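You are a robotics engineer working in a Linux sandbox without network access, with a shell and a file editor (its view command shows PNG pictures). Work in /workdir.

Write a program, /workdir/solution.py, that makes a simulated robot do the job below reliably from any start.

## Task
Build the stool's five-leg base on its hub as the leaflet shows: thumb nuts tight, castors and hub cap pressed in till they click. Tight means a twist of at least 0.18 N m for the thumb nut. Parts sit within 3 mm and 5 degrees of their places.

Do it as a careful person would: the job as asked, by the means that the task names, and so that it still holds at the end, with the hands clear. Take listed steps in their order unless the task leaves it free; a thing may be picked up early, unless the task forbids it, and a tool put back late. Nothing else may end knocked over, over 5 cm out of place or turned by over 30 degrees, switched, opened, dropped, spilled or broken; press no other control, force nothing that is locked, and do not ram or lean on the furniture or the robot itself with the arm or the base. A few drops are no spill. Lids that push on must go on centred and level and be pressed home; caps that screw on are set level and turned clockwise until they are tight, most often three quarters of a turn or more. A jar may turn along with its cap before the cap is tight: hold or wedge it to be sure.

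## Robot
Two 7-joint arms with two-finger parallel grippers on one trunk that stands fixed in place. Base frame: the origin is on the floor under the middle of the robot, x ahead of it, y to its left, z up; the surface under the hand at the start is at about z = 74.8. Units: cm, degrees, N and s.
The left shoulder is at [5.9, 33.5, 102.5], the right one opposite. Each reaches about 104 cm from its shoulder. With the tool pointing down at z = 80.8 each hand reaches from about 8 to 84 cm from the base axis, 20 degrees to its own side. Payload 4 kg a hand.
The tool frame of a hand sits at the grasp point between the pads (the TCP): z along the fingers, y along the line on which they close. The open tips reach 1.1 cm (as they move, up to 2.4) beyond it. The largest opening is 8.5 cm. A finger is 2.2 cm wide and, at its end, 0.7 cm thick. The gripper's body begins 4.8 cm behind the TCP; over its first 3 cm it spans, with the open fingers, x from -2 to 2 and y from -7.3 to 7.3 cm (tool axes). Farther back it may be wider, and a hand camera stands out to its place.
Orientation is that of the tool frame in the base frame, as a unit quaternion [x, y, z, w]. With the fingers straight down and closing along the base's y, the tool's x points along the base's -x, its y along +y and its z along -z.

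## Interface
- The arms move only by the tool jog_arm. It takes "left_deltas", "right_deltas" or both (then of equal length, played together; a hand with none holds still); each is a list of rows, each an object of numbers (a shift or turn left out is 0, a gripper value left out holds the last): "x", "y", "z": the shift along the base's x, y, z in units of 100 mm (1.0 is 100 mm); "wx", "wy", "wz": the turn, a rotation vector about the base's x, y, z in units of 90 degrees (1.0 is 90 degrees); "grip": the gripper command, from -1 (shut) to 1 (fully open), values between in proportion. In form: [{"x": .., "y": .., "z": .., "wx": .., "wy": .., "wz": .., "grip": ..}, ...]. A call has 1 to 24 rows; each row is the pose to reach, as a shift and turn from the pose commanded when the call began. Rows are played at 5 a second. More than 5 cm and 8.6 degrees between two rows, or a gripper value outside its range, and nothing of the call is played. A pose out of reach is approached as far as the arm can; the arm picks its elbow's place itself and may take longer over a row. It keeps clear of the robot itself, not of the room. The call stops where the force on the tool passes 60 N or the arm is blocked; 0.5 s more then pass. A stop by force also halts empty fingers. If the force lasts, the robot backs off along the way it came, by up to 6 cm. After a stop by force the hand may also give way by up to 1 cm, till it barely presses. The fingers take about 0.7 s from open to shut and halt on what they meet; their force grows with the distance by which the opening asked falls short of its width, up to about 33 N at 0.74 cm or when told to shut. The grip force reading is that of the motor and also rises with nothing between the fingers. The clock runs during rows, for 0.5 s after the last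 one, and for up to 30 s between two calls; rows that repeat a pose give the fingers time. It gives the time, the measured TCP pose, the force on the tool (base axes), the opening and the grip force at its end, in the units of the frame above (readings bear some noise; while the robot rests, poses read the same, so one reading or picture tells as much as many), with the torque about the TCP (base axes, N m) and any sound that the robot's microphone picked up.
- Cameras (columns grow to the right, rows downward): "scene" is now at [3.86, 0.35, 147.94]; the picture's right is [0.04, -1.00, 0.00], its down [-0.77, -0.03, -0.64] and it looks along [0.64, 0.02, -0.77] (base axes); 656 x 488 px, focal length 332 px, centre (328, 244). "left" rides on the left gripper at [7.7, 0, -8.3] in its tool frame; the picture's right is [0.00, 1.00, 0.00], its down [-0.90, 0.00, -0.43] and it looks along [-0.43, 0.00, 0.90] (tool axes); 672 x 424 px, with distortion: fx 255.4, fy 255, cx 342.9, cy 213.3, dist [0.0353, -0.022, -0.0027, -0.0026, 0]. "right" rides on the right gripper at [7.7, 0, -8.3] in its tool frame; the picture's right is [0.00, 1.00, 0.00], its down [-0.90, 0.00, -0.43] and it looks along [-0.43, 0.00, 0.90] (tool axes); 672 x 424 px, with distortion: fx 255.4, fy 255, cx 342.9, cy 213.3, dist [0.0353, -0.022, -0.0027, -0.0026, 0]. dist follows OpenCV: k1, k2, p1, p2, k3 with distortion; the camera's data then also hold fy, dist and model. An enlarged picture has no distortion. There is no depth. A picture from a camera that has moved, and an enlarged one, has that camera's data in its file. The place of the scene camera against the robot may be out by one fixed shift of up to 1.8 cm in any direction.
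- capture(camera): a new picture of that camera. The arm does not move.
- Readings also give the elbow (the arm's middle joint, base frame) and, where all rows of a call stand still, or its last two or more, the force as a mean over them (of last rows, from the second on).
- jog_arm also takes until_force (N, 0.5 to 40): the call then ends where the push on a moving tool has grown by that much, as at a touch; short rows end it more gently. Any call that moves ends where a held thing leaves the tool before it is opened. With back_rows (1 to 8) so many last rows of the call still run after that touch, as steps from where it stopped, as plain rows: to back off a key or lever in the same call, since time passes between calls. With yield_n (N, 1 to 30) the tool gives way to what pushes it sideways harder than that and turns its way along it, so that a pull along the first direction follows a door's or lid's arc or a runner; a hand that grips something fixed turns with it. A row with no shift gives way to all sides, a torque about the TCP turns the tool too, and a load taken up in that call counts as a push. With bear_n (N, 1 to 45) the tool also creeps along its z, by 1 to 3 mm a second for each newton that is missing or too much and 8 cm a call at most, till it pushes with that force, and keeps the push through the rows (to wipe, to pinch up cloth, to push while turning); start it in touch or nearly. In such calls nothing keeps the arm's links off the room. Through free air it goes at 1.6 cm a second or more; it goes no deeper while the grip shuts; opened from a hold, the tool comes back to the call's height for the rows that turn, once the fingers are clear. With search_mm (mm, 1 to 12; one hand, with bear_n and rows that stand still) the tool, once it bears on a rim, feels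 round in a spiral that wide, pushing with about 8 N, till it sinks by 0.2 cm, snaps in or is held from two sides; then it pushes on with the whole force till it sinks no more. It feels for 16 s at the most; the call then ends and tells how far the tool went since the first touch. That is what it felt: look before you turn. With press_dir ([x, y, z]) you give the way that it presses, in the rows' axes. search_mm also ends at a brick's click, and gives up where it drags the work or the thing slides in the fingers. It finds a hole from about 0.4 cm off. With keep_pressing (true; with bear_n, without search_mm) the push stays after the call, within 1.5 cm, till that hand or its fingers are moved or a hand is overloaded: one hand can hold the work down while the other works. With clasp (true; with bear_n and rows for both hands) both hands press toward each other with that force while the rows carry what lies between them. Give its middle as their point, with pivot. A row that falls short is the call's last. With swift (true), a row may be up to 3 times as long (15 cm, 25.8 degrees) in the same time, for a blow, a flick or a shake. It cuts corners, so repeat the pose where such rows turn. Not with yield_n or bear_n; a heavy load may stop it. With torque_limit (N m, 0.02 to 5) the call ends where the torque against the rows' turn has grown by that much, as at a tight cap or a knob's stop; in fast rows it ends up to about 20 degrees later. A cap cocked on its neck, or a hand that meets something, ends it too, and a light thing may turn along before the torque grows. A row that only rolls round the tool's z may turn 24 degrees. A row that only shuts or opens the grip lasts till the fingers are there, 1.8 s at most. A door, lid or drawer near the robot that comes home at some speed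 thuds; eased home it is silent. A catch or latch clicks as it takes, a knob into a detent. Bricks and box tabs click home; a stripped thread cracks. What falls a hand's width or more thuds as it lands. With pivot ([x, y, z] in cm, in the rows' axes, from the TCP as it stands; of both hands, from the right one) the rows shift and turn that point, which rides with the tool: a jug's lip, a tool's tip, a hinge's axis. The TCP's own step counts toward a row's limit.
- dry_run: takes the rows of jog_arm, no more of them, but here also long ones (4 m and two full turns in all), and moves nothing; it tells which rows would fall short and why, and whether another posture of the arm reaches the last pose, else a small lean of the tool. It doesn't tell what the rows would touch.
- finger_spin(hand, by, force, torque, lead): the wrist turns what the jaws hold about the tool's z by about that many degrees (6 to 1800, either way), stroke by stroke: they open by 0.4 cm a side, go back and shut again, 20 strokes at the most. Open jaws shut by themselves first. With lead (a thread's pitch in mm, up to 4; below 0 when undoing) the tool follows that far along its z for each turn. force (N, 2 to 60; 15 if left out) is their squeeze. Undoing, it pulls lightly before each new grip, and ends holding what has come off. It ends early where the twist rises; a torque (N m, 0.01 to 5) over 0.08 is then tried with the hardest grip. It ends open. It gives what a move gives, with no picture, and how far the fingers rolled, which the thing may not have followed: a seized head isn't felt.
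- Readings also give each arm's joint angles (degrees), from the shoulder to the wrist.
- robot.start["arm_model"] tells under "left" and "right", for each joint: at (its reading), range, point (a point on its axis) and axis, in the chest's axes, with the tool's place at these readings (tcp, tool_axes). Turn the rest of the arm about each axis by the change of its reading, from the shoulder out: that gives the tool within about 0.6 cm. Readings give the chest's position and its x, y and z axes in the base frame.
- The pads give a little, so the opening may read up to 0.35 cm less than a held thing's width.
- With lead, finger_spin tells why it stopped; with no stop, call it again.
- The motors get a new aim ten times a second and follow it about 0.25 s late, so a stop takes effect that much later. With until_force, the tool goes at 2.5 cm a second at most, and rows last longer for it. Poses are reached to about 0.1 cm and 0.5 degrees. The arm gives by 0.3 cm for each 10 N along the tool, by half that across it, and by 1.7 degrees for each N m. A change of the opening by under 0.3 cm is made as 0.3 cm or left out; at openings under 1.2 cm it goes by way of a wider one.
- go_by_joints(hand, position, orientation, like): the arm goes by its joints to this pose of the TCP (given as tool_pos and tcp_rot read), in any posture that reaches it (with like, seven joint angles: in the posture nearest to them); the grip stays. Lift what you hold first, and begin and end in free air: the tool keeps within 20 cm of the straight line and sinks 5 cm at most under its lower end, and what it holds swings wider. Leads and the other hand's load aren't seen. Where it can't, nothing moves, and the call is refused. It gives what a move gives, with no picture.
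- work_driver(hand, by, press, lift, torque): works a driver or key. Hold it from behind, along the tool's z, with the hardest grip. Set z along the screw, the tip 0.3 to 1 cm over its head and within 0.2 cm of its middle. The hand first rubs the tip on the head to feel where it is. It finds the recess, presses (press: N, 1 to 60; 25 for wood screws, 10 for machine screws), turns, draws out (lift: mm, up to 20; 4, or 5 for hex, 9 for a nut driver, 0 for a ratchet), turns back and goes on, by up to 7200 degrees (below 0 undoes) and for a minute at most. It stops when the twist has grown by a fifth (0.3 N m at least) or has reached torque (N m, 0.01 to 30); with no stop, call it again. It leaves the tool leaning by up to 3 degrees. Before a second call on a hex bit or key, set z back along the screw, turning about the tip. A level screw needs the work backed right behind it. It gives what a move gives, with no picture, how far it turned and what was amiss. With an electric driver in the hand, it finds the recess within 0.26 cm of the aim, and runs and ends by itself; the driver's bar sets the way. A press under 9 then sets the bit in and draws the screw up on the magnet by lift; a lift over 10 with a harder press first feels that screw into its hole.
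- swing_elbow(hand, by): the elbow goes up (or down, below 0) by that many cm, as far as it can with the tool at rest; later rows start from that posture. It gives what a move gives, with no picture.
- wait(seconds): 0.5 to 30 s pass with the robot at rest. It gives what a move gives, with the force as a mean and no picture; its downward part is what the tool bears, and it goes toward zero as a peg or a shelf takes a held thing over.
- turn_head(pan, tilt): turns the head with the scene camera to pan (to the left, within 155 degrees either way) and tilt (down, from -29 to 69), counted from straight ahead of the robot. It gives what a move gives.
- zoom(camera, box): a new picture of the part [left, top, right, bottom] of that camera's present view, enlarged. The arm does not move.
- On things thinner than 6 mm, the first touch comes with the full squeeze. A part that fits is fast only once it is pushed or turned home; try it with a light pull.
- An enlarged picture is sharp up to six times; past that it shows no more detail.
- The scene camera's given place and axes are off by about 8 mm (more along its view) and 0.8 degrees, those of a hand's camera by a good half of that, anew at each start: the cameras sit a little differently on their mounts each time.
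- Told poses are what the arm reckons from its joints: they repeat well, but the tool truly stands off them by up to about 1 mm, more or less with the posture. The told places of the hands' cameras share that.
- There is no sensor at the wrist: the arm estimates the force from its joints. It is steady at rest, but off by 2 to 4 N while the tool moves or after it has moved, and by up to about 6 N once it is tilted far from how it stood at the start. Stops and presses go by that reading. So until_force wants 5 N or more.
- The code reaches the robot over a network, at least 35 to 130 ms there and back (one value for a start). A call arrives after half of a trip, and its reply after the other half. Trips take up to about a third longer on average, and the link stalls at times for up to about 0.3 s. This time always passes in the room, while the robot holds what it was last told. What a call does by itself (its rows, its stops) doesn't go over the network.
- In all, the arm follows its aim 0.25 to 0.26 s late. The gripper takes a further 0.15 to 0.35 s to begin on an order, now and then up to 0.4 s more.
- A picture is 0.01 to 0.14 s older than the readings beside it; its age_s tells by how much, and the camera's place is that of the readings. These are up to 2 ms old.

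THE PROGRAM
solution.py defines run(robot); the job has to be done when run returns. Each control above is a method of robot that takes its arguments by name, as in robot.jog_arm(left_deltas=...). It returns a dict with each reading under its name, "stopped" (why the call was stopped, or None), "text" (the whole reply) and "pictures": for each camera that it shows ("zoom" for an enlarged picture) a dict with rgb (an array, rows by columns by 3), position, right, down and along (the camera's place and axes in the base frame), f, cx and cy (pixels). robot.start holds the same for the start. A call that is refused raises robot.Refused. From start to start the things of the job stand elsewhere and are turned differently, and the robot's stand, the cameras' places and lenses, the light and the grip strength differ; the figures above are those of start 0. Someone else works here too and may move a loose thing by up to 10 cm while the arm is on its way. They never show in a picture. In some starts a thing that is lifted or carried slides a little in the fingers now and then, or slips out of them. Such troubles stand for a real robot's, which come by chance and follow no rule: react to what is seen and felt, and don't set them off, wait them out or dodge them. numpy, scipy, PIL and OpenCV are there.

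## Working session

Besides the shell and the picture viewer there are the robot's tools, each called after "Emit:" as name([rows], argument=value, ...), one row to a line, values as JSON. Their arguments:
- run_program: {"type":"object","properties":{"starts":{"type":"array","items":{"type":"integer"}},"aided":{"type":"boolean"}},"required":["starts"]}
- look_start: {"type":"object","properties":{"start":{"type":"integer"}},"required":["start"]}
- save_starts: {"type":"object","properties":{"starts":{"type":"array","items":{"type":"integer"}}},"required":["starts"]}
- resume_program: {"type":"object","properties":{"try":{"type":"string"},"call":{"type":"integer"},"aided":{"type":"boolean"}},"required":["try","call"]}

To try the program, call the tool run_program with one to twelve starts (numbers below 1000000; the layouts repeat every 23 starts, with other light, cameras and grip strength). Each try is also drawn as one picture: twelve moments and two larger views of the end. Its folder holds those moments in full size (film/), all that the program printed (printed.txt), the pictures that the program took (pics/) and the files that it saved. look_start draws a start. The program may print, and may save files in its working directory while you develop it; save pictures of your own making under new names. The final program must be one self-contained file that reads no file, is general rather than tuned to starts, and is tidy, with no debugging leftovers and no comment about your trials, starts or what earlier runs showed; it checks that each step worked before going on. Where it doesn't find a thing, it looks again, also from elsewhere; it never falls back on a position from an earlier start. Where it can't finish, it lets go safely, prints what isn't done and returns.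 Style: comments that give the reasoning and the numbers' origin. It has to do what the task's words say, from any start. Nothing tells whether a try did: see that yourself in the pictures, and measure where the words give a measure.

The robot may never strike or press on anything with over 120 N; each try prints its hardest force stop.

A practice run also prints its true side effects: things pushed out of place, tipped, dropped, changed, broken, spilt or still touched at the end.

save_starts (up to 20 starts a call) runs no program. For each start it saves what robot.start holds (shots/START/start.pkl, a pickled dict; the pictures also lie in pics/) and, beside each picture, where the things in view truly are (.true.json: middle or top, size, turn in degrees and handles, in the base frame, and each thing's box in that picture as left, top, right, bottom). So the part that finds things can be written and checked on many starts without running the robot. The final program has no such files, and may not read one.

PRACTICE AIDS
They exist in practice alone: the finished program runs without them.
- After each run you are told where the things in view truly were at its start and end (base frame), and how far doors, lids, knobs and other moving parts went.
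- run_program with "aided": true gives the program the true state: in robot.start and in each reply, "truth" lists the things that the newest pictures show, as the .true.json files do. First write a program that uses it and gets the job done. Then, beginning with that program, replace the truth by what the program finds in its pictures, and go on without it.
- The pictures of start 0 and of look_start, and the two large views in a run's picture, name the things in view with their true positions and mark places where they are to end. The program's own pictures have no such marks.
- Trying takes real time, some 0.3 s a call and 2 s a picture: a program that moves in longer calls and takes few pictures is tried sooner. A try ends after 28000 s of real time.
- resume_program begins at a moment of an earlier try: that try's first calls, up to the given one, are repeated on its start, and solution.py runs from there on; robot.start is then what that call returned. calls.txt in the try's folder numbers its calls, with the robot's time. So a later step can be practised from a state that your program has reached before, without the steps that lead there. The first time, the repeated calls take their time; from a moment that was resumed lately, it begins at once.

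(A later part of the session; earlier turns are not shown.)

```bash
cd /workdir; ./mk.sh final; grep -n -i -E "trial|earlier|\btries\b|\bstarts?\b|truth|open\(|pickle|debug|TODO" solution.py | cut -c1-170; awk 'length>120' solution.py | wc -l; cat dev/p10_geometry.py dev/p20_shapes.py
```

```text
2416 solution.py
unused local self lying
unused local self lift
unused local self lower
unused local self drive_home
unused local self let_go
unused local self attempt
158:        start, end = q[one, k], q[one, (k + 1) % 4]
159:        count = np.maximum(1, np.linalg.norm(end - start, axis=1) // spacing).astype(int)
162:        self.edge_points = start[which] + share * (end - start)[which]
163:        self.edge_spans = ((end - start) / count[:, None])[which]
1112:def as_rows(start, poses):
1113:    """Tool poses as the robot wants them: from the start, in units of 10 cm and 90 degrees."""
1114:    shifts = (poses[:, :3, 3] - start[:3, 3]) / 10
1115:    turns = step_of(poses @ inverse(start))[:, 3:] / 90
1149:        self.robot, self.readings = robot, robot.start
1245:    def route(self, start, target, heights, load=np.zeros((0, 3)), roll=None):
1247:        a, b = tool_coordinates(start), tool_coordinates(target)
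1249:        now, then = self.posture(start), self.posture(target)
1285:        start = self.tool
1288:            if self.jog(as_rows(start, part), **options)["stopped"]:
1290:            start = part[-1]
1528:def distance_to_segments(points, starts, ends):
1530:    points, starts, spans = points[..., None, :2], starts[:, :2], (ends - starts)[:, :2]
1531:    share = np.clip(np.sum((points - starts) * spans, -1) / np.sum(spans * spans, -1), 0, 1)
1532:    return np.linalg.norm(points - starts - share[..., None] * spans, axis=-1).min(-1)
1899:        bearing = float(robot.start["head pan, tilt"][0])  # the head starts out looking at the work
1909:        """Only one arm is over the table at a time, and it starts afresh if it has wound itself up."""
0
# ----------------------------------------------------------------------------------------------
# Poses and meshes. Lengths are in cm and angles in degrees; a pose is a 4 x 4 matrix.
# ----------------------------------------------------------------------------------------------

EX, EY, EZ = np.eye(3)


def unit(v):
    return v / (np.linalg.norm(v, axis=-1, keepdims=True) + 1e-12)


def angle_between(a, b):
    return np.degrees(np.arccos(np.clip(np.sum(unit(a) * unit(b), -1), -1, 1)))


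def heading(v):
    """The direction of a vector as seen from above, anticlockwise from x."""
    return np.degrees(np.arctan2(v[..., 1], v[..., 0]))


def wrapped(angle, period=360):
    return (angle + period / 2) % period - period / 2


def pose(position=(0, 0, 0), rotation=np.eye(3)):
    """One pose, or a stack of them from stacks of positions and rotation matrices."""
    position, rotation = np.asarray(position, float), np.asarray(rotation, float)
    T = np.zeros(np.broadcast_shapes(position.shape[:-1], rotation.shape[:-2]) + (4, 4))
    T[..., :3, :3], T[..., :3, 3], T[..., 3, 3] = rotation, position, 1
    return T


def shift(x=0.0, y=0.0, z=0.0):
    return pose((x, y, z))


def turn(axis, degrees):
    """A turn about an axis through the origin, or a stack of them from an array of angles."""
    vectors = np.asarray(axis, float) * np.asarray(degrees, float)[..., None]
    matrices = Rotation.from_rotvec(vectors.reshape(-1, 3), degrees=True).as_matrix()
    return pose(rotation=matrices.reshape(vectors.shape + (3,)))


def nudge(step):
    """The pose of six numbers: a shift and a rotation vector."""
    step = np.asarray(step, float)
    return pose(step[..., :3], Rotation.from_rotvec(step[..., 3:], degrees=True).as_matrix())


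def step_of(T):
    """The inverse of nudge."""
    return np.concatenate([T[..., :3, 3], Rotation.from_matrix(T[..., :3, :3]).as_rotvec(degrees=True)], -1)


def swing(a, b):
    """The shortest turn that takes direction a to direction b."""
    axis = np.cross(a, b)
    if np.linalg.norm(axis) < 1e-9:
        axis = np.cross(a, EX if abs(a[0]) < 0.9 else EY)
    return turn(unit(axis), angle_between(a, b))


def are_near(poses, T, length, degrees):
    """Whether a pose, or each of a stack, is within so many cm and degrees of T."""
    distance = np.linalg.norm(poses[..., :3, 3] - T[:3, 3], axis=-1)
    trace = np.sum(poses[..., :3, :3] * T[:3, :3], (-1, -2))
    return (distance < length) & (trace > 1 + 2 * np.cos(np.radians(degrees)))


def inverse(T):
    return np.linalg.inv(T)


def carried(T, points):
    """Points (n x 3) moved by a pose, or by each of a stack of poses."""
    points = np.asarray(points, float)
    if points.ndim == 1:
        return T[..., :3, :3] @ points + T[..., :3, 3]
    return points @ np.swapaxes(T[..., :3, :3], -1, -2) + T[..., None, :3, 3]


# The paints that things have. The gripper and the room around the table may have any colour.
# A piece of a mesh is a pair: flat quads (n x 4 x 3), and their paints.
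BLACK, DARK, GREY, STEEL, RED, BRASS, BLUE, WOOD, TABLE, PAPER, GRIPPER, ROOM = range(12)


def lathe(profile, paint, sides=40, arc=(0, 360), at=np.eye(4)):
    """A profile of (radius, height) points, running upward on the outside, swept round z."""
    angles = np.radians(np.linspace(*arc, sides + 1))
    r, z = np.array(profile, float).T
    v = np.stack([np.outer(r, np.cos(angles)), np.outer(r, np.sin(angles)), np.outer(z, np.ones(sides + 1))], -1)
    quads = np.stack([v[:-1, :-1], v[:-1, 1:], v[1:, 1:], v[1:, :-1]], 2).reshape(-1, 4, 3)
    paints = np.repeat(np.broadcast_to(paint, len(r) - 1), sides)
    if arc[1] - arc[0] < 360 and profile[0] == profile[-1]:
        quads, paints = np.concatenate([quads, [v[:4, 0], v[3::-1, -1]]]), np.append(paints, paints[:2])
    return carried(at, quads), paints


def rod(radius, low, high, paint, sides=20, at=np.eye(4)):
    return lathe([(0, low), (radius, low), (radius, high), (0, high)], paint, sides, at=at)


def prism(outline, low, high, paint, at=np.eye(4)):
    """An anticlockwise outline, each point of it visible from its middle, drawn out along z."""
    a = np.array(outline, float)
    b, middle = np.roll(a, -1, 0), np.broadcast_to(a.mean(0), a.shape)
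    a0, b0, m0, a1, b1, m1 = (np.column_stack([p, np.full(len(a), z)]) for z in (low, high) for p in (a, b, middle))
    quads = np.concatenate([np.stack(q, 1) for q in ((a0, b0, b1, a1), (m1, m1, a1, b1), (m0, m0, b0, a0))])
    return carried(at, quads), np.full(len(quads), paint)


def block(x, y, z, paint, at=np.eye(4)):
    """A box, given by its ranges along the three axes."""
    (x0, x1), (y0, y1) = sorted(x), sorted(y)
    return prism([(x0, y0), (x1, y0), (x1, y1), (x0, y1)], *sorted(z), paint, at)


class Shape:
    """A painted mesh, with points along those of its edges that can show in a picture."""

    def __init__(self, pieces, spacing=0.3):
        self.quads = np.concatenate([quads for quads, _ in pieces])
        self.paints = np.concatenate([paints for _, paints in pieces])
        q = self.quads
        self.normals = unit(np.cross(q[:, 2] - q[:, 0], q[:, 3] - q[:, 1]))
        self.corners, index = np.unique(q.reshape(-1, 3).round(4) + 0.0, axis=0, return_inverse=True)
        self.middle = (self.corners.min(0) + self.corners.max(0)) / 2
        self.radius = np.linalg.norm(self.corners - self.middle, axis=1).max()
        # Two faces meet where they run through the same pair of corners in opposite ways.
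        owner = {(a, b): (face, k) for face, quad in enumerate(index.reshape(-1, 4).tolist())
                 for k, (a, b) in enumerate(zip(quad, quad[1:] + quad[:1])) if a != b}
        edges = np.array([(face, k, owner[b, a][0]) for (a, b), (face, k) in owner.items()
                          if (b, a) in owner and face < owner[b, a][0]])
        one, k, other = edges.T
        bend = angle_between(self.normals[one], self.normals[other])
        keep = (bend > 1) | (self.paints[one] != self.paints[other])
        one, k, other, bend = one[keep], k[keep], other[keep], bend[keep]
        start, end = q[one, k], q[one, (k + 1) % 4]
        count = np.maximum(1, np.linalg.norm(end - start, axis=1) // spacing).astype(int)
        which = np.repeat(np.arange(len(one)), count)
        share = np.concatenate([(np.arange(n) + 0.5) / n for n in count])[:, None]
        self.edge_points = start[which] + share * (end - start)[which]
        self.edge_spans = ((end - start) / count[:, None])[which]
        self.edge_faces = np.column_stack([one, other])[which]
        # Inside the outline an edge shows where the paint changes, and at a sharp bend in bare metal.
        paints = self.paints[self.edge_faces]
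        self.edge_shows = (paints[:, 0] != paints[:, 1]) | ((paints[:, 0] == STEEL) & (bend[which] > 60))

    def cast(self, eye, rays):
        """For rays from the eye (in the shape's frame): how many ray lengths to the first face, and that face."""
        q = self.quads - eye
        plane = np.sum(q[:, 0] * self.normals, 1)
        front = np.flatnonzero(plane < 0)
        depth, face = np.full(len(rays), np.inf), np.full(len(rays), -1)
        # A ray meets a face if it lies inside the four planes through the eye and the face's sides.
        walls = unit(np.cross(q[front], np.roll(q[front], -1, 1))).transpose(1, 2, 0).astype(np.float32)
        ways = unit(rays).astype(np.float32)
        inside = ways @ walls[0] <= 1e-6
        for wall in walls[1:]:
            inside &= ways @ wall <= 1e-6
        ray, hit = np.divmod(np.flatnonzero(inside), max(1, len(front)))
        hit = front[hit]
        far = plane[hit] / np.minimum(np.sum(rays[ray] * self.normals[hit], 1), -1e-9)
        order = np.argsort(-far)
        depth[ray[order]], face[ray[order]] = far[order], hit[order]
        return depth, face

    def outline(self, eye, count):
        """About so many of the edge points that the eye sees.

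        Gives the points, a way outward at each, the length of edge that each stands for, and the paints
        on the inner and outer side. The outer paint is -1 where the shape ends.
        """
        sight = self.edge_points - eye
        facing = -np.einsum("nij,nj->ni", self.normals[self.edge_faces], unit(sight))
        rim = (facing[:, 0] > 0) != (facing[:, 1] > 0)
        shown = np.flatnonzero(rim | (self.edge_shows & (facing.min(1) > 0.12)))
        index = shown[np.linspace(0, len(shown) - 1, min(count, len(shown))).astype(int)]
        sight = sight[index]
        # The first face lies to the left of the edge's way, so this points away from the face that is seen.
        near = (facing[index, 0] <= 0).astype(int)
        across = np.cross(unit(sight), self.edge_spans[index]) * (1 - 2 * near)[:, None]
        outward, length = unit(across), np.linalg.norm(across, axis=1) * len(shown) / len(index)
        # A ray just outside the edge tells whether the shape hides it, and what of the shape lies behind it.
        depth, face = self.cast(eye, sight + 0.03 * outward)
        seen = depth > 1 - 0.15 / np.linalg.norm(sight, axis=1)
        inner, outer = self.paints[self.edge_faces[index, near]], np.where(face < 0, -1, self.paints[face])
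        return self.edge_points[index][seen], outward[seen], length[seen], inner[seen], outer[seen]


# ----------------------------------------------------------------------------------------------
# The things of the job. Their sizes were measured in enlarged pictures of the hand cameras.
# ----------------------------------------------------------------------------------------------

FIFTHS = turn(EZ, 72.0 * np.arange(5))
HUB_HEIGHT = 3.6  # of the hub's disc over the table
STUD_CIRCLE, STUD_TOP, TUBE_TOP = 5.2, 3.7, 3.95  # a radius, and two heights over the disc
LEG_LENGTH, LEG_HEIGHT = 12.8, 2.4  # from hole to hole, and upright
RING_PLATE = 0.4  # its thickness
STEM_OFFSET, STEM_COLLAR, STEM_LENGTH = 1.7, 2.85, 1.92  # a castor's collar lies so far beside and under its axle
STEM_MIDDLE = np.array([-STEM_OFFSET, 0, -STEM_COLLAR - STEM_LENGTH / 2])
CAP_DEPTH = 0.64  # how deep the cap goes into the hub's tube
RAIL_TOP = 3.2  # of the kit's rail over the table
RAIL_HOLES = pose([(7.5 * k, 0, RAIL_TOP) for k in range(-2, 3)])


def stand_pieces():
    """The hub on its jig. The origin is on top of the disc, and x points to a stud."""
    floor = 1.2 - HUB_HEIGHT
    corner = [(15.78 + 3 * np.cos(a), 3 * np.sin(a), 0) for a in np.radians([-36, -18, 0, 18, 36])]
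    hub = [(0, -0.4), (7.05, -0.4), (7.05, 0), (2.36, 0), (2.36, TUBE_TOP), (1.93, TUBE_TOP), (1.93, 0), (0, 0)]
    pieces = [lathe(hub, STEEL), prism(carried(FIFTHS, corner).reshape(-1, 3)[:, :2], -HUB_HEIGHT, floor, WOOD)]
    for at in FIFTHS:
        pieces += [rod(0.29, 0, STUD_TOP, STEEL, 10, at @ shift(STUD_CIRCLE)),
                   block((14.9, 16.33), (-1.67, 1.67), (floor, 0), WOOD, at)]
        for side in (1, -1):
            pieces += [block((4.6, 6.58), (1.69 * side, 1.9 * side), (0, 0.97), STEEL, at),
                       block((14.9, 16.33), (1.4 * side, 1.73 * side), (0, 0.9), WOOD, at)]
    return pieces


def kit_pieces():
    """The kit's board, with a rail that has holes for castors, two bars for the ring, and pins for nuts."""
    pieces = [block((-18, 18), (-19.95, 3.3), (0, 0.8), WOOD), block((-16.5, 16.5), (-1.5, 1.5), (0.8, RAIL_TOP), WOOD)]
    pieces += [rod(0.6, 1, RAIL_TOP + 0.01, BLACK, 28, shift(*hole[:2, 3])) for hole in RAIL_HOLES]
    pieces += [block((x - 0.5, x + 0.5), (-19, -7), (0.8, 1.6), WOOD) for x in (-14, -6)]
    pins = [(1.6, -9), (7.7, -9), (13.8, -9), (1.6, -16), (7.7, -16)]
    return pieces + [rod(0.25, 0.8, 1.4, WOOD, 6, shift(x, y)) for x, y in pins]


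def leaflet_pieces():
    """A card on a stand that leans back. Its face is cut into strips, so that the height map follows its slope."""
    side = [*np.linspace((0.15, 0), (26.5, 15.2), 17), (26.3, 15.5), (0, 18)]
    return [prism(side, -21.2, 21.2, PAPER, pose(rotation=np.array([EZ, EX, EY]).T))]


def leg_pieces():
    """The origin is at the bottom of the small hole, x points to the tip, and the ribs are up."""
    end = [(1.6 * np.cos(a), 1.6 * np.sin(a)) for a in np.radians(np.linspace(90, 270, 13))]
    pockets = [[(1.62, 1.2), (1.62, -1.29), (2.96, -1.24)], [(1.88, 1.28), (3.27, -1.22), (4.58, 1.17)],
               [(3.57, -1.21), (6.18, -1.09), (4.92, 1.16)], [(5.25, 1.14), (6.55, -1.15), (7.8, 1.02)],
               [(6.95, -1.06), (9.38, -0.95), (8.2, 1.1)], [(8.63, 0.99), (9.85, -1.05), (11.0, 0.88)],
               [(10.32, -0.9), (11.38, -0.86), (11.38, 0.87)]]
    top = LEG_HEIGHT - 0.1, LEG_HEIGHT + 0.01
    return [prism(end + [(1.6, -1.6), (11.8, -1.14), (11.8, 1.14), (1.6, 1.6)], 0, LEG_HEIGHT, DARK),
            rod(1.35, 0, LEG_HEIGHT, DARK, 24, shift(LEG_LENGTH)),
            rod(0.345, -0.01, top[1], BLACK, 12), rod(0.575, *top, BLACK, 12, shift(LEG_LENGTH)),
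            *(prism(pocket, *top, BLACK) for pocket in pockets)]


def ring_pieces():
    """The origin is under the middle, and x points to a hole. Open sheets leave the holes free."""
    t = RING_PLATE
    pieces = [lathe([(5.65, 0), (6.8, 0), (6.8, t), (5.65, t)], STEEL, 60),
              lathe([(4.75, t), (2.86, t), (2.86, 1.2), (2.45, 1.2), (2.45, 0), (4.75, 0)], STEEL, 40)]
    for at in FIFTHS:
        pieces += [lathe([(0.95, t), (0.36, t), (0.36, 0), (0.95, 0)], STEEL, 16, at=at @ shift(STUD_CIRCLE)),
                   lathe([(5.7, t), (4.7, t)], STEEL, 6, (6, 66), at),
                   lathe([(4.7, 0), (5.7, 0)], STEEL, 6, (6, 66), at)]
    return pieces


def nut_pieces():
    """The origin is under the brass sleeve. The ten shallow lobes of the knob are replaced by their mean radius."""
    profile = [(0, 0), (0.68, 0), (0.68, 1.19), (1.325, 1.19), (1.325, 2.4), (0, 2.4)]
    return [lathe(profile, [BRASS, BRASS, RED, RED, RED], 44)]


def castor_pieces():
    """The origin is in the middle of the twin wheel, y along its axle; the stem points down, at x < 0."""
    axle = turn(EX, -90)
    half = [(1.77, 0.46), (2.0, 0.46), (2.0, 1.9), (1.92, 2.08), (1.74, 2.16), (1.475, 2.16), (0, 2.2)]
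    paints = [GREY] * 5 + [DARK]
    tip = -STEM_COLLAR - STEM_LENGTH
    stem = [(0, tip), (0.445, tip), (0.545, tip + 0.12), (0.545, -STEM_COLLAR), (0.83, -STEM_COLLAR),
            (0.83, -2.56), (0.83, 0.04), (0, 0.04)]
    hood = [(2.05, -2.07), (2.3, -2.07), (2.3, 2.07), (2.05, 2.07), (2.05, -2.07)]
    return [lathe([(r, -y) for r, y in half[::-1]] + half, paints[::-1] + [DARK] + paints, 28, at=axle),
            lathe(hood, DARK, 14, (5.7, 174.3), axle),
            lathe(stem, [STEEL] * 5 + [DARK] * 2, 16, at=shift(-STEM_OFFSET))]


def cap_pieces():
    """The origin is under the plug."""
    profile = [(0, 0), (1.85, 0), (1.85, 0.87), (2.35, 0.87), (2.35, 1.65), (2.15, 1.8), (0, 1.8)]
    return [lathe(profile, BLUE, 32)]


def finger_joint(opening):
    """A finger swings on a link of 5.715 cm: where that link ends (y, z in the tool frame), and its angle."""
    angle = np.arcsin(opening / 11.43 - 0.094)
    return np.array([1.27 + 5.715 * np.sin(angle), 5.715 * np.cos(angle) - 7.72]), angle


def fingertip(opening):
    """How far the fingers reach beyond the TCP: as the task says, 1.1 cm when open and 2.4 when shut."""
    return finger_joint(opening)[0][1] + 4.45


def finger_pieces(opening):
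    """Both fingers with their links, drawn in the plane in which they swing, and the palm between them."""
    joint, angle = finger_joint(opening)
    pad, tip = opening / 2, fingertip(opening)
    outer = joint + (1.79, -0.65)
    knuckle = np.array([3.06, -8.37]) + 3.17 * np.array([np.sin(angle + 0.99), np.cos(angle + 0.99)])

    def link(a, b, half):
        along = unit(b - a) * half
        across = np.array([-along[1], along[0]])
        return [a - along - across, b + along - across, b + along + across, a - along + across]

    plates = [([(pad, tip - 3.75), (pad + 0.75, tip - 3.75), (pad + 0.75, tip), (pad, tip)], 1.1),
              ([joint + (-0.6, -0.5), outer + (0.5, -0.5), outer + (0.5, 0.5), (pad + 1.5, tip - 2.3),
                (pad + 0.75, tip - 1.7), (pad + 0.2, tip - 3.75)], 1.35),
              (link(np.array([1.27, -7.72]), joint, 0.55), 1.95),
              (link(knuckle, outer, 0.55), 1.35), (link(np.array([3.06, -8.37]), knuckle, 0.6), 1.35)]
    plane = pose(rotation=np.array([EY, EZ, EX]).T)
    return [prism(outline, -half, half, GRIPPER, turn(EZ, side) @ plane)
            for outline, half in plates for side in (0, 180)] + [block((-2, 2), (-3, 3), (-6.2, -4.8), GRIPPER)]


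def body_pieces():
    """The gripper's body, the hand camera on its bracket, and the wrist."""
    return [block((-2, 2), (-3.8, 3.8), (-9, -6.2), GRIPPER), rod(3.9, -14.5, -8, GRIPPER, 12),
            block((3, 9.6), (-2.4, 2.4), (-12.5, -8.6), GRIPPER), rod(4.6, -33, -14.5, GRIPPER, 12),
            block((3, 8.5), (-4.8, 4.8), (-19, -14), GRIPPER)]


@functools.lru_cache(None)
def gripper_shape(opening):
    return Shape(finger_pieces(opening) + body_pieces())
```

```bash
cd /workdir; cat dev/p30_vision.py
```

```text
# ----------------------------------------------------------------------------------------------
# Pictures. They are always read at points in space, so that lenses and zooms don't matter elsewhere.
# ----------------------------------------------------------------------------------------------

# Every picture is scaled so that the table and the wood have these colours.
STANDARD = {TABLE: (94, 114, 100), WOOD: (136, 119, 90)}
# The colours of the paints, measured in pictures scaled that way, as means and spreads of three logarithms:
# brightness, red over green, and blue over green.
# Steel has a second colour for where it mirrors the wall, and black for holes in the wood.
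COLOURS = [(BLACK, (3.1, 0, 0), (0.4, 0.1, 0.1)), (BLACK, (3.8, 0.13, -0.27), (0.25, 0.1, 0.15)),
           (DARK, (3.85, -0.01, -0.03), (0.4, 0.07, 0.07)), (GREY, (4.6, -0.01, 0), (0.3, 0.035, 0.05)),
           (STEEL, (4.9, -0.01, -0.01), (0.35, 0.035, 0.05)), (STEEL, (4.8, 0.04, -0.1), (0.25, 0.03, 0.05)),
           (RED, (4.3, 0.85, -0.1), (0.35, 0.22, 0.12)), (BRASS, (4.1, 0.28, -0.7), (0.5, 0.15, 0.27)),
           (BLUE, (4.4, -0.4, 0.42), (0.35, 0.12, 0.12)), (WOOD, (4.72, 0.115, -0.25), (0.3, 0.035, 0.055)),
           (TABLE, (4.6, -0.165, -0.115), (0.3, 0.04, 0.035)), (PAPER, (5.1, 0.01, -0.03), (0.2, 0.03, 0.04))]
LEVELS = 64  # per channel in the table of colours; their steps grow with the brightness, up to 400


def colour_features(rgb):
    logs = np.log(rgb + 10)  # the 10 keeps the grain of dark places from counting as colour
    return np.stack([logs.mean(-1), logs[..., 0] - logs[..., 1], logs[..., 2] - logs[..., 1]], -1)


@functools.lru_cache(None)
def paint_table():
    """For every colour, the logarithm of how well each paint explains it: 0 at best, and -3 at worst."""
    levels = ((np.arange(LEVELS, dtype=np.float32) + 0.5) / LEVELS) ** 2 * 400
    features = colour_features(np.stack(np.meshgrid(levels, levels, levels, indexing="ij"), -1).reshape(-1, 3))
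    density = np.zeros((len(features), ROOM + 1), np.float32)
    for paint, mean, spread in COLOURS:
        # Long tails, since shadows and reflections throw colours far off.
        density[:, paint] += (1 + np.sum(((features - mean) / spread) ** 2, 1) / 6) ** -4.5 / np.prod(spread)
    table = np.log(0.05 + 0.95 * density / density.max(1, keepdims=True))
    table[:, GRIPPER:] = 0
    return table


def likeness(colours):
    """The rows of the paint table for these colours."""
    level = np.minimum(np.sqrt(colours / 400) * LEVELS, LEVELS - 1).astype(np.int32)
    return paint_table()[level @ np.array([LEVELS ** 2, LEVELS, 1], np.int32)]


class Camera:
    def __init__(self, name):
        self.name = name
        self.mount = np.eye(4)  # where the camera truly is, seen from its told place


class Picture:
    """A whole picture of one camera, with the enlarged parts that were taken from the same place."""

    numbers = itertools.count(1)

    def __init__(self, camera, shot, offset=(0, 0, 0), gripper=None):
        self.number = next(self.numbers)
        axes = Rotation.from_matrix(np.column_stack([shot["right"], shot["down"], shot["along"]])).as_matrix()
        self.camera, self.told, self.gripper = camera, pose(shot["position"] + np.array(offset), axes), gripper
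        self.balance = np.ones(3, np.float32)
        self.tiles = [(shot, cv2.GaussianBlur(shot["rgb"].astype(np.float32), (0, 0), 0.7))]

    @property
    def frame(self):
        return self.told @ self.camera.mount

    @property
    def eye(self):
        return self.frame[:3, 3]

    def add(self, shot):
        """An enlarged part has its own exposure: match it to the whole picture."""
        image = cv2.GaussianBlur(shot["rgb"].astype(np.float32), (0, 0), 0.9)
        v, u = np.mgrid[10:image.shape[0] - 10:8, 10:image.shape[1] - 10:8]
        rays = np.stack([u - shot["cx"], v - shot["cy"], np.full(u.shape, shot["f"])], -1)
        whole = self.read(0, self.slopes(carried(self.frame, rays)).reshape(-1, 2))[0].mean(0)
        self.tiles.append((shot, image * whole / image[v, u].mean((0, 1))))

    def sees_from_above(self, points):
        """Whether the lines of sight fall by 20 degrees or more. Flatter ones show things against the room."""
        return angle_between(self.eye - points, EZ) < 70

    def cropped(self):
        """Only the enlarged parts."""
        part = copy.copy(self)
        part.tiles = self.tiles[1:]
        return part

    def slopes(self, points):
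        """The ways to these points, as x and y over z in the camera's frame."""
        frame = self.frame
        local = (points - frame[:3, 3]) @ frame[:3, :3]
        return np.clip(local[..., :2] / np.maximum(local[..., 2:], 1e-3), -3, 3)  # 3 is outside every picture

    def pixels(self, slopes, tile=0):
        shot = self.tiles[tile][0]
        x, y = slopes[..., 0], slopes[..., 1]
        if shot.get("dist") is not None:
            k1, k2, p1, p2, k3 = shot["dist"]
            r = np.minimum(x * x + y * y, 2.9)  # beyond the picture's corners the formula would fold back
            radial = 1 + r * (k1 + r * (k2 + r * k3))
            x, y = (x * radial + 2 * p1 * x * y + p2 * (r + 2 * x * x),
                    y * radial + 2 * p2 * x * y + p1 * (r + 2 * y * y))
        return np.stack([shot["f"] * x + shot["cx"], shot.get("fy", shot["f"]) * y + shot["cy"]], -1)

    def read(self, tile, slopes):
        """The colours of one tile along these slopes, and which of them lie inside it."""
        image = self.tiles[tile][1]
        uv = self.pixels(slopes, tile) - 0.5
        inside = np.all((uv > 1) & (uv < np.array(image.shape[1::-1]) - 2), 1)
        grid = np.resize(uv.astype(np.float32), (len(uv) // 1000 + 1, 1000, 2))  # remap takes no very long rows
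        return cv2.remap(image, grid, None, cv2.INTER_LINEAR).reshape(-1, 3)[:len(uv)], inside

    def colours(self, points):
        """The colours toward points of space, and the focal length that they were seen with (0: not seen)."""
        slopes = self.slopes(points).reshape(-1, 2)
        colours, focal = np.zeros((len(slopes), 3), np.float32), np.zeros(len(slopes))
        for tile in sorted(range(len(self.tiles)), key=lambda k: -self.tiles[k][0]["f"]):
            unread = np.flatnonzero(focal == 0)
            if len(unread):
                values, inside = self.read(tile, slopes[unread])
                colours[unread[inside]], focal[unread[inside]] = values[inside], self.tiles[tile][0]["f"]
        return (colours * self.balance).reshape(points.shape), focal.reshape(points.shape[:-1])

    def set_balance(self, scene):
        """Takes out exposure and colour cast, by the places that should show the table or the wood."""
        x, y = np.meshgrid(np.linspace(-1.2, 1.2, 60), np.linspace(-0.8, 0.8, 40))
        points = carried(self.frame, np.column_stack([x.ravel(), y.ravel(), np.ones(x.size)]))
        colours, focal = self.colours(points)
        paint = np.where(focal > 0, scene.sight(self, points)[1], ROOM)
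        table, wood = colours[paint == TABLE], colours[paint == WOOD]
        if len(table):
            # Unknown things may cover much of the table, but it is the greenest thing of any size.
            red = colour_features(table)[:, 1]
            table = table[np.abs(red - np.percentile(red, 20)) < 0.06]
        ratios = np.concatenate([STANDARD[TABLE] / (table + 1), STANDARD[WOOD] / (wood + 1)])
        if len(ratios) > 10:
            level = np.exp(np.log(ratios).mean(1, keepdims=True))
            self.balance = (self.balance * np.median(level) * np.median(ratios / level, 0)).astype(np.float32)


# ----------------------------------------------------------------------------------------------
# Fitting a shape's edges to pictures
# ----------------------------------------------------------------------------------------------

Edges = collections.namedtuple("Edges", "points outward length pixel miss fitting")


def match_edges(scene, picture, thing, T, reach, count=300):
    """Looks for the edges of a thing, supposed at T, up to reach cm from where they should show.

    For points on the edges it gives the way outward, the length that they stand for, the size of a
    pixel there, how far outward the picture has the edge, and how well that fits the paints (0 to 1).
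    """
    eye = picture.eye
    points, outward, length, inner, outer = thing.kind.shape.outline(carried(inverse(T), eye), count)
    points, outward = carried(T, points), outward @ T[:3, :3].T
    distance, focal = np.linalg.norm(points - eye, axis=1), picture.colours(points)[1]
    depth, behind = scene.sight(picture, points + 0.12 * outward, thing)
    outer = np.where(outer < 0, behind, outer)
    # Edges are of no use if they are hidden, or lie before the gripper or before their own paint.
    keep = (focal > 0) & (depth > 1 - 0.4 / distance) & (outer != GRIPPER) & ((inner != outer) | (inner == STEEL))
    points, outward, inner, outer = points[keep], outward[keep], inner[keep], outer[keep]
    pixel = distance[keep] / focal[keep]
    # The picture is read along a line across each edge: ten steps each way, and three more for the filters.
    step = np.maximum(reach / 10, 0.8 * pixel)[:, None]
    offsets = np.arange(-13, 14) * step
    line = points[:, None] + offsets[..., None] * outward[:, None]
    aside = (np.cross(unit(points - eye), outward) * step)[:, None]
    colours, focal = picture.colours(np.stack([line - aside, line + aside]))
    colours, rows = colours.mean(0), np.arange(len(points))
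    # An edge is a peak of the change of colour; it counts the more, the better the paints on its sides fit.
    change = np.linalg.norm(colours[:, 4:-2] - colours[:, 2:-4], axis=2) / (colours.mean((1, 2))[:, None] + 25)
    like = likeness(colours)
    side = ndimage.uniform_filter1d(like[rows, :, inner] - like[rows, :, outer], 3, axis=1)
    fitting = np.where((inner == STEEL)[:, None], 0.6, 0.08) + np.clip(side[:, 1:-5] - side[:, 5:-1], 0, 1)
    fitting = np.minimum(fitting, 1) * np.minimum(change / 0.12, 1) * (focal > 0).all((0, 2))[:, None]
    peak = change == ndimage.maximum_filter1d(change, 3, axis=1)
    peak[:, [0, -1]] = False
    near = np.exp(-0.5 * (offsets[:, 3:-3] / np.maximum(0.6 * reach, 2 * pixel)[:, None]) ** 2)
    k = np.argmax(peak * fitting * near * change ** 0.5, 1).clip(1, 19)
    # A parabola through the peak and its neighbours places the edge between the steps.
    a, b, c = change[rows, k - 1], change[rows, k], change[rows, k + 1]
    miss = offsets[rows, k + 3] + step[:, 0] * np.clip(0.5 * (a - c) / np.minimum(a - 2 * b + c, -1e-6), -1, 1)
    return Edges(points, outward, length[keep], pixel, miss, (peak * fitting)[rows, k])


def leeway(shifts, turns, shift_axes=np.eye(4), turn_axes=np.eye(4)):
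    """How far a pose may be off, along and about the axes of some frames: one way of being off per column."""
    return block_diag(shift_axes[:3, :3] * shifts, turn_axes[:3, :3] * turns)


def fit(scene, pictures, thing, T, spread, reaches, mount_spread=leeway(0, 0), count=300):
    """The pose near T at which the thing's edges best lie on those in the pictures.

    The spreads are leeways: of the thing about its middle, and of the mount of the pictures' camera,
    which is corrected along with it. There is one round for each reach: the first is about as wide as
    the pose may be off, and the last ones are narrow, so that nearby edges of other things drop out.
    """
    camera, spread, total = pictures[0].camera, block_diag(spread, mount_spread), np.zeros(12)
    for reach in reaches:
        centre = carried(T, thing.kind.shape.middle)
        matches = [match_edges(scene, picture, thing, T, reach, count) for picture in pictures]
        rows = np.vstack([np.hstack([m.outward, np.radians(np.cross(m.points - centre, m.outward)),
                                     -m.outward @ picture.frame[:3, :3],
                                     np.radians(np.cross(m.outward, m.points - picture.eye) @ picture.frame[:3, :3])])
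                          for picture, m in zip(pictures, matches)]) @ spread
        edges = Edges(*map(np.concatenate, zip(*matches)))
        scale, weight = np.maximum(reach / 4, 0.7 * edges.pixel), edges.fitting * edges.length ** 0.5
        # The errors of neighbouring points are alike, so a picture counts as only 25 of them.
        weight *= 25 * len(pictures) / (weight.sum() + 5) / scale ** 2
        step = np.zeros(12)
        # Least squares, repeated with less and less weight on edges that disagree with the rest.
        for widen in (3, 2, 1, 1):
            trusted = rows.T * weight / (1 + ((edges.miss - rows @ step) / (widen * scale)) ** 2) ** 2
            step = np.linalg.solve(trusted @ rows + np.eye(12), trusted @ edges.miss - total)
        total += step
        T = pose(centre) @ nudge((spread @ step)[:6]) @ pose(-centre) @ T
        camera.mount = camera.mount @ nudge((spread @ step)[6:])
    return T


def edge_evidence(scene, picture, thing, T):
    """The length of the thing's edges that the picture shows where they should be, and of all in view."""
    edges = match_edges(scene, picture, thing, T, 0.15, 400)
    # The meshes are good to about 0.04 cm, and an edge is found to about 0.7 pixels.
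    close = np.exp(-0.5 * (edges.miss / (0.04 + 0.7 * edges.pixel)) ** 2)
    return np.sum(edges.length * edges.fitting * close), edges.length.sum() + 0.5


def edge_share(scene, picture, thing, T):
    return np.divide(*edge_evidence(scene, picture, thing, T))
```

```bash
cd /workdir; rm -rf tmp/dev_028; cp -r dev tmp/dev_028; cp solution.py tmp/final_028.py; md5sum solution.py; tail -12 solution.py
```

```text
f145ce77f42daa9fbf0277fc5fade74a  solution.py


def run(robot):
    job = Job(robot)
    job.build()
    job.attempt(job.let_go_safely)
    job.attempt(job.use, None)
    for kind in job.unfinished():
        left = kind.count - sum(thing.fixed for thing in job.scene.all(kind))
        print(f"Not done: {kind.name}, {left} of {kind.count} not in place")
    if not job.unfinished():
        print("The base is built.")
```

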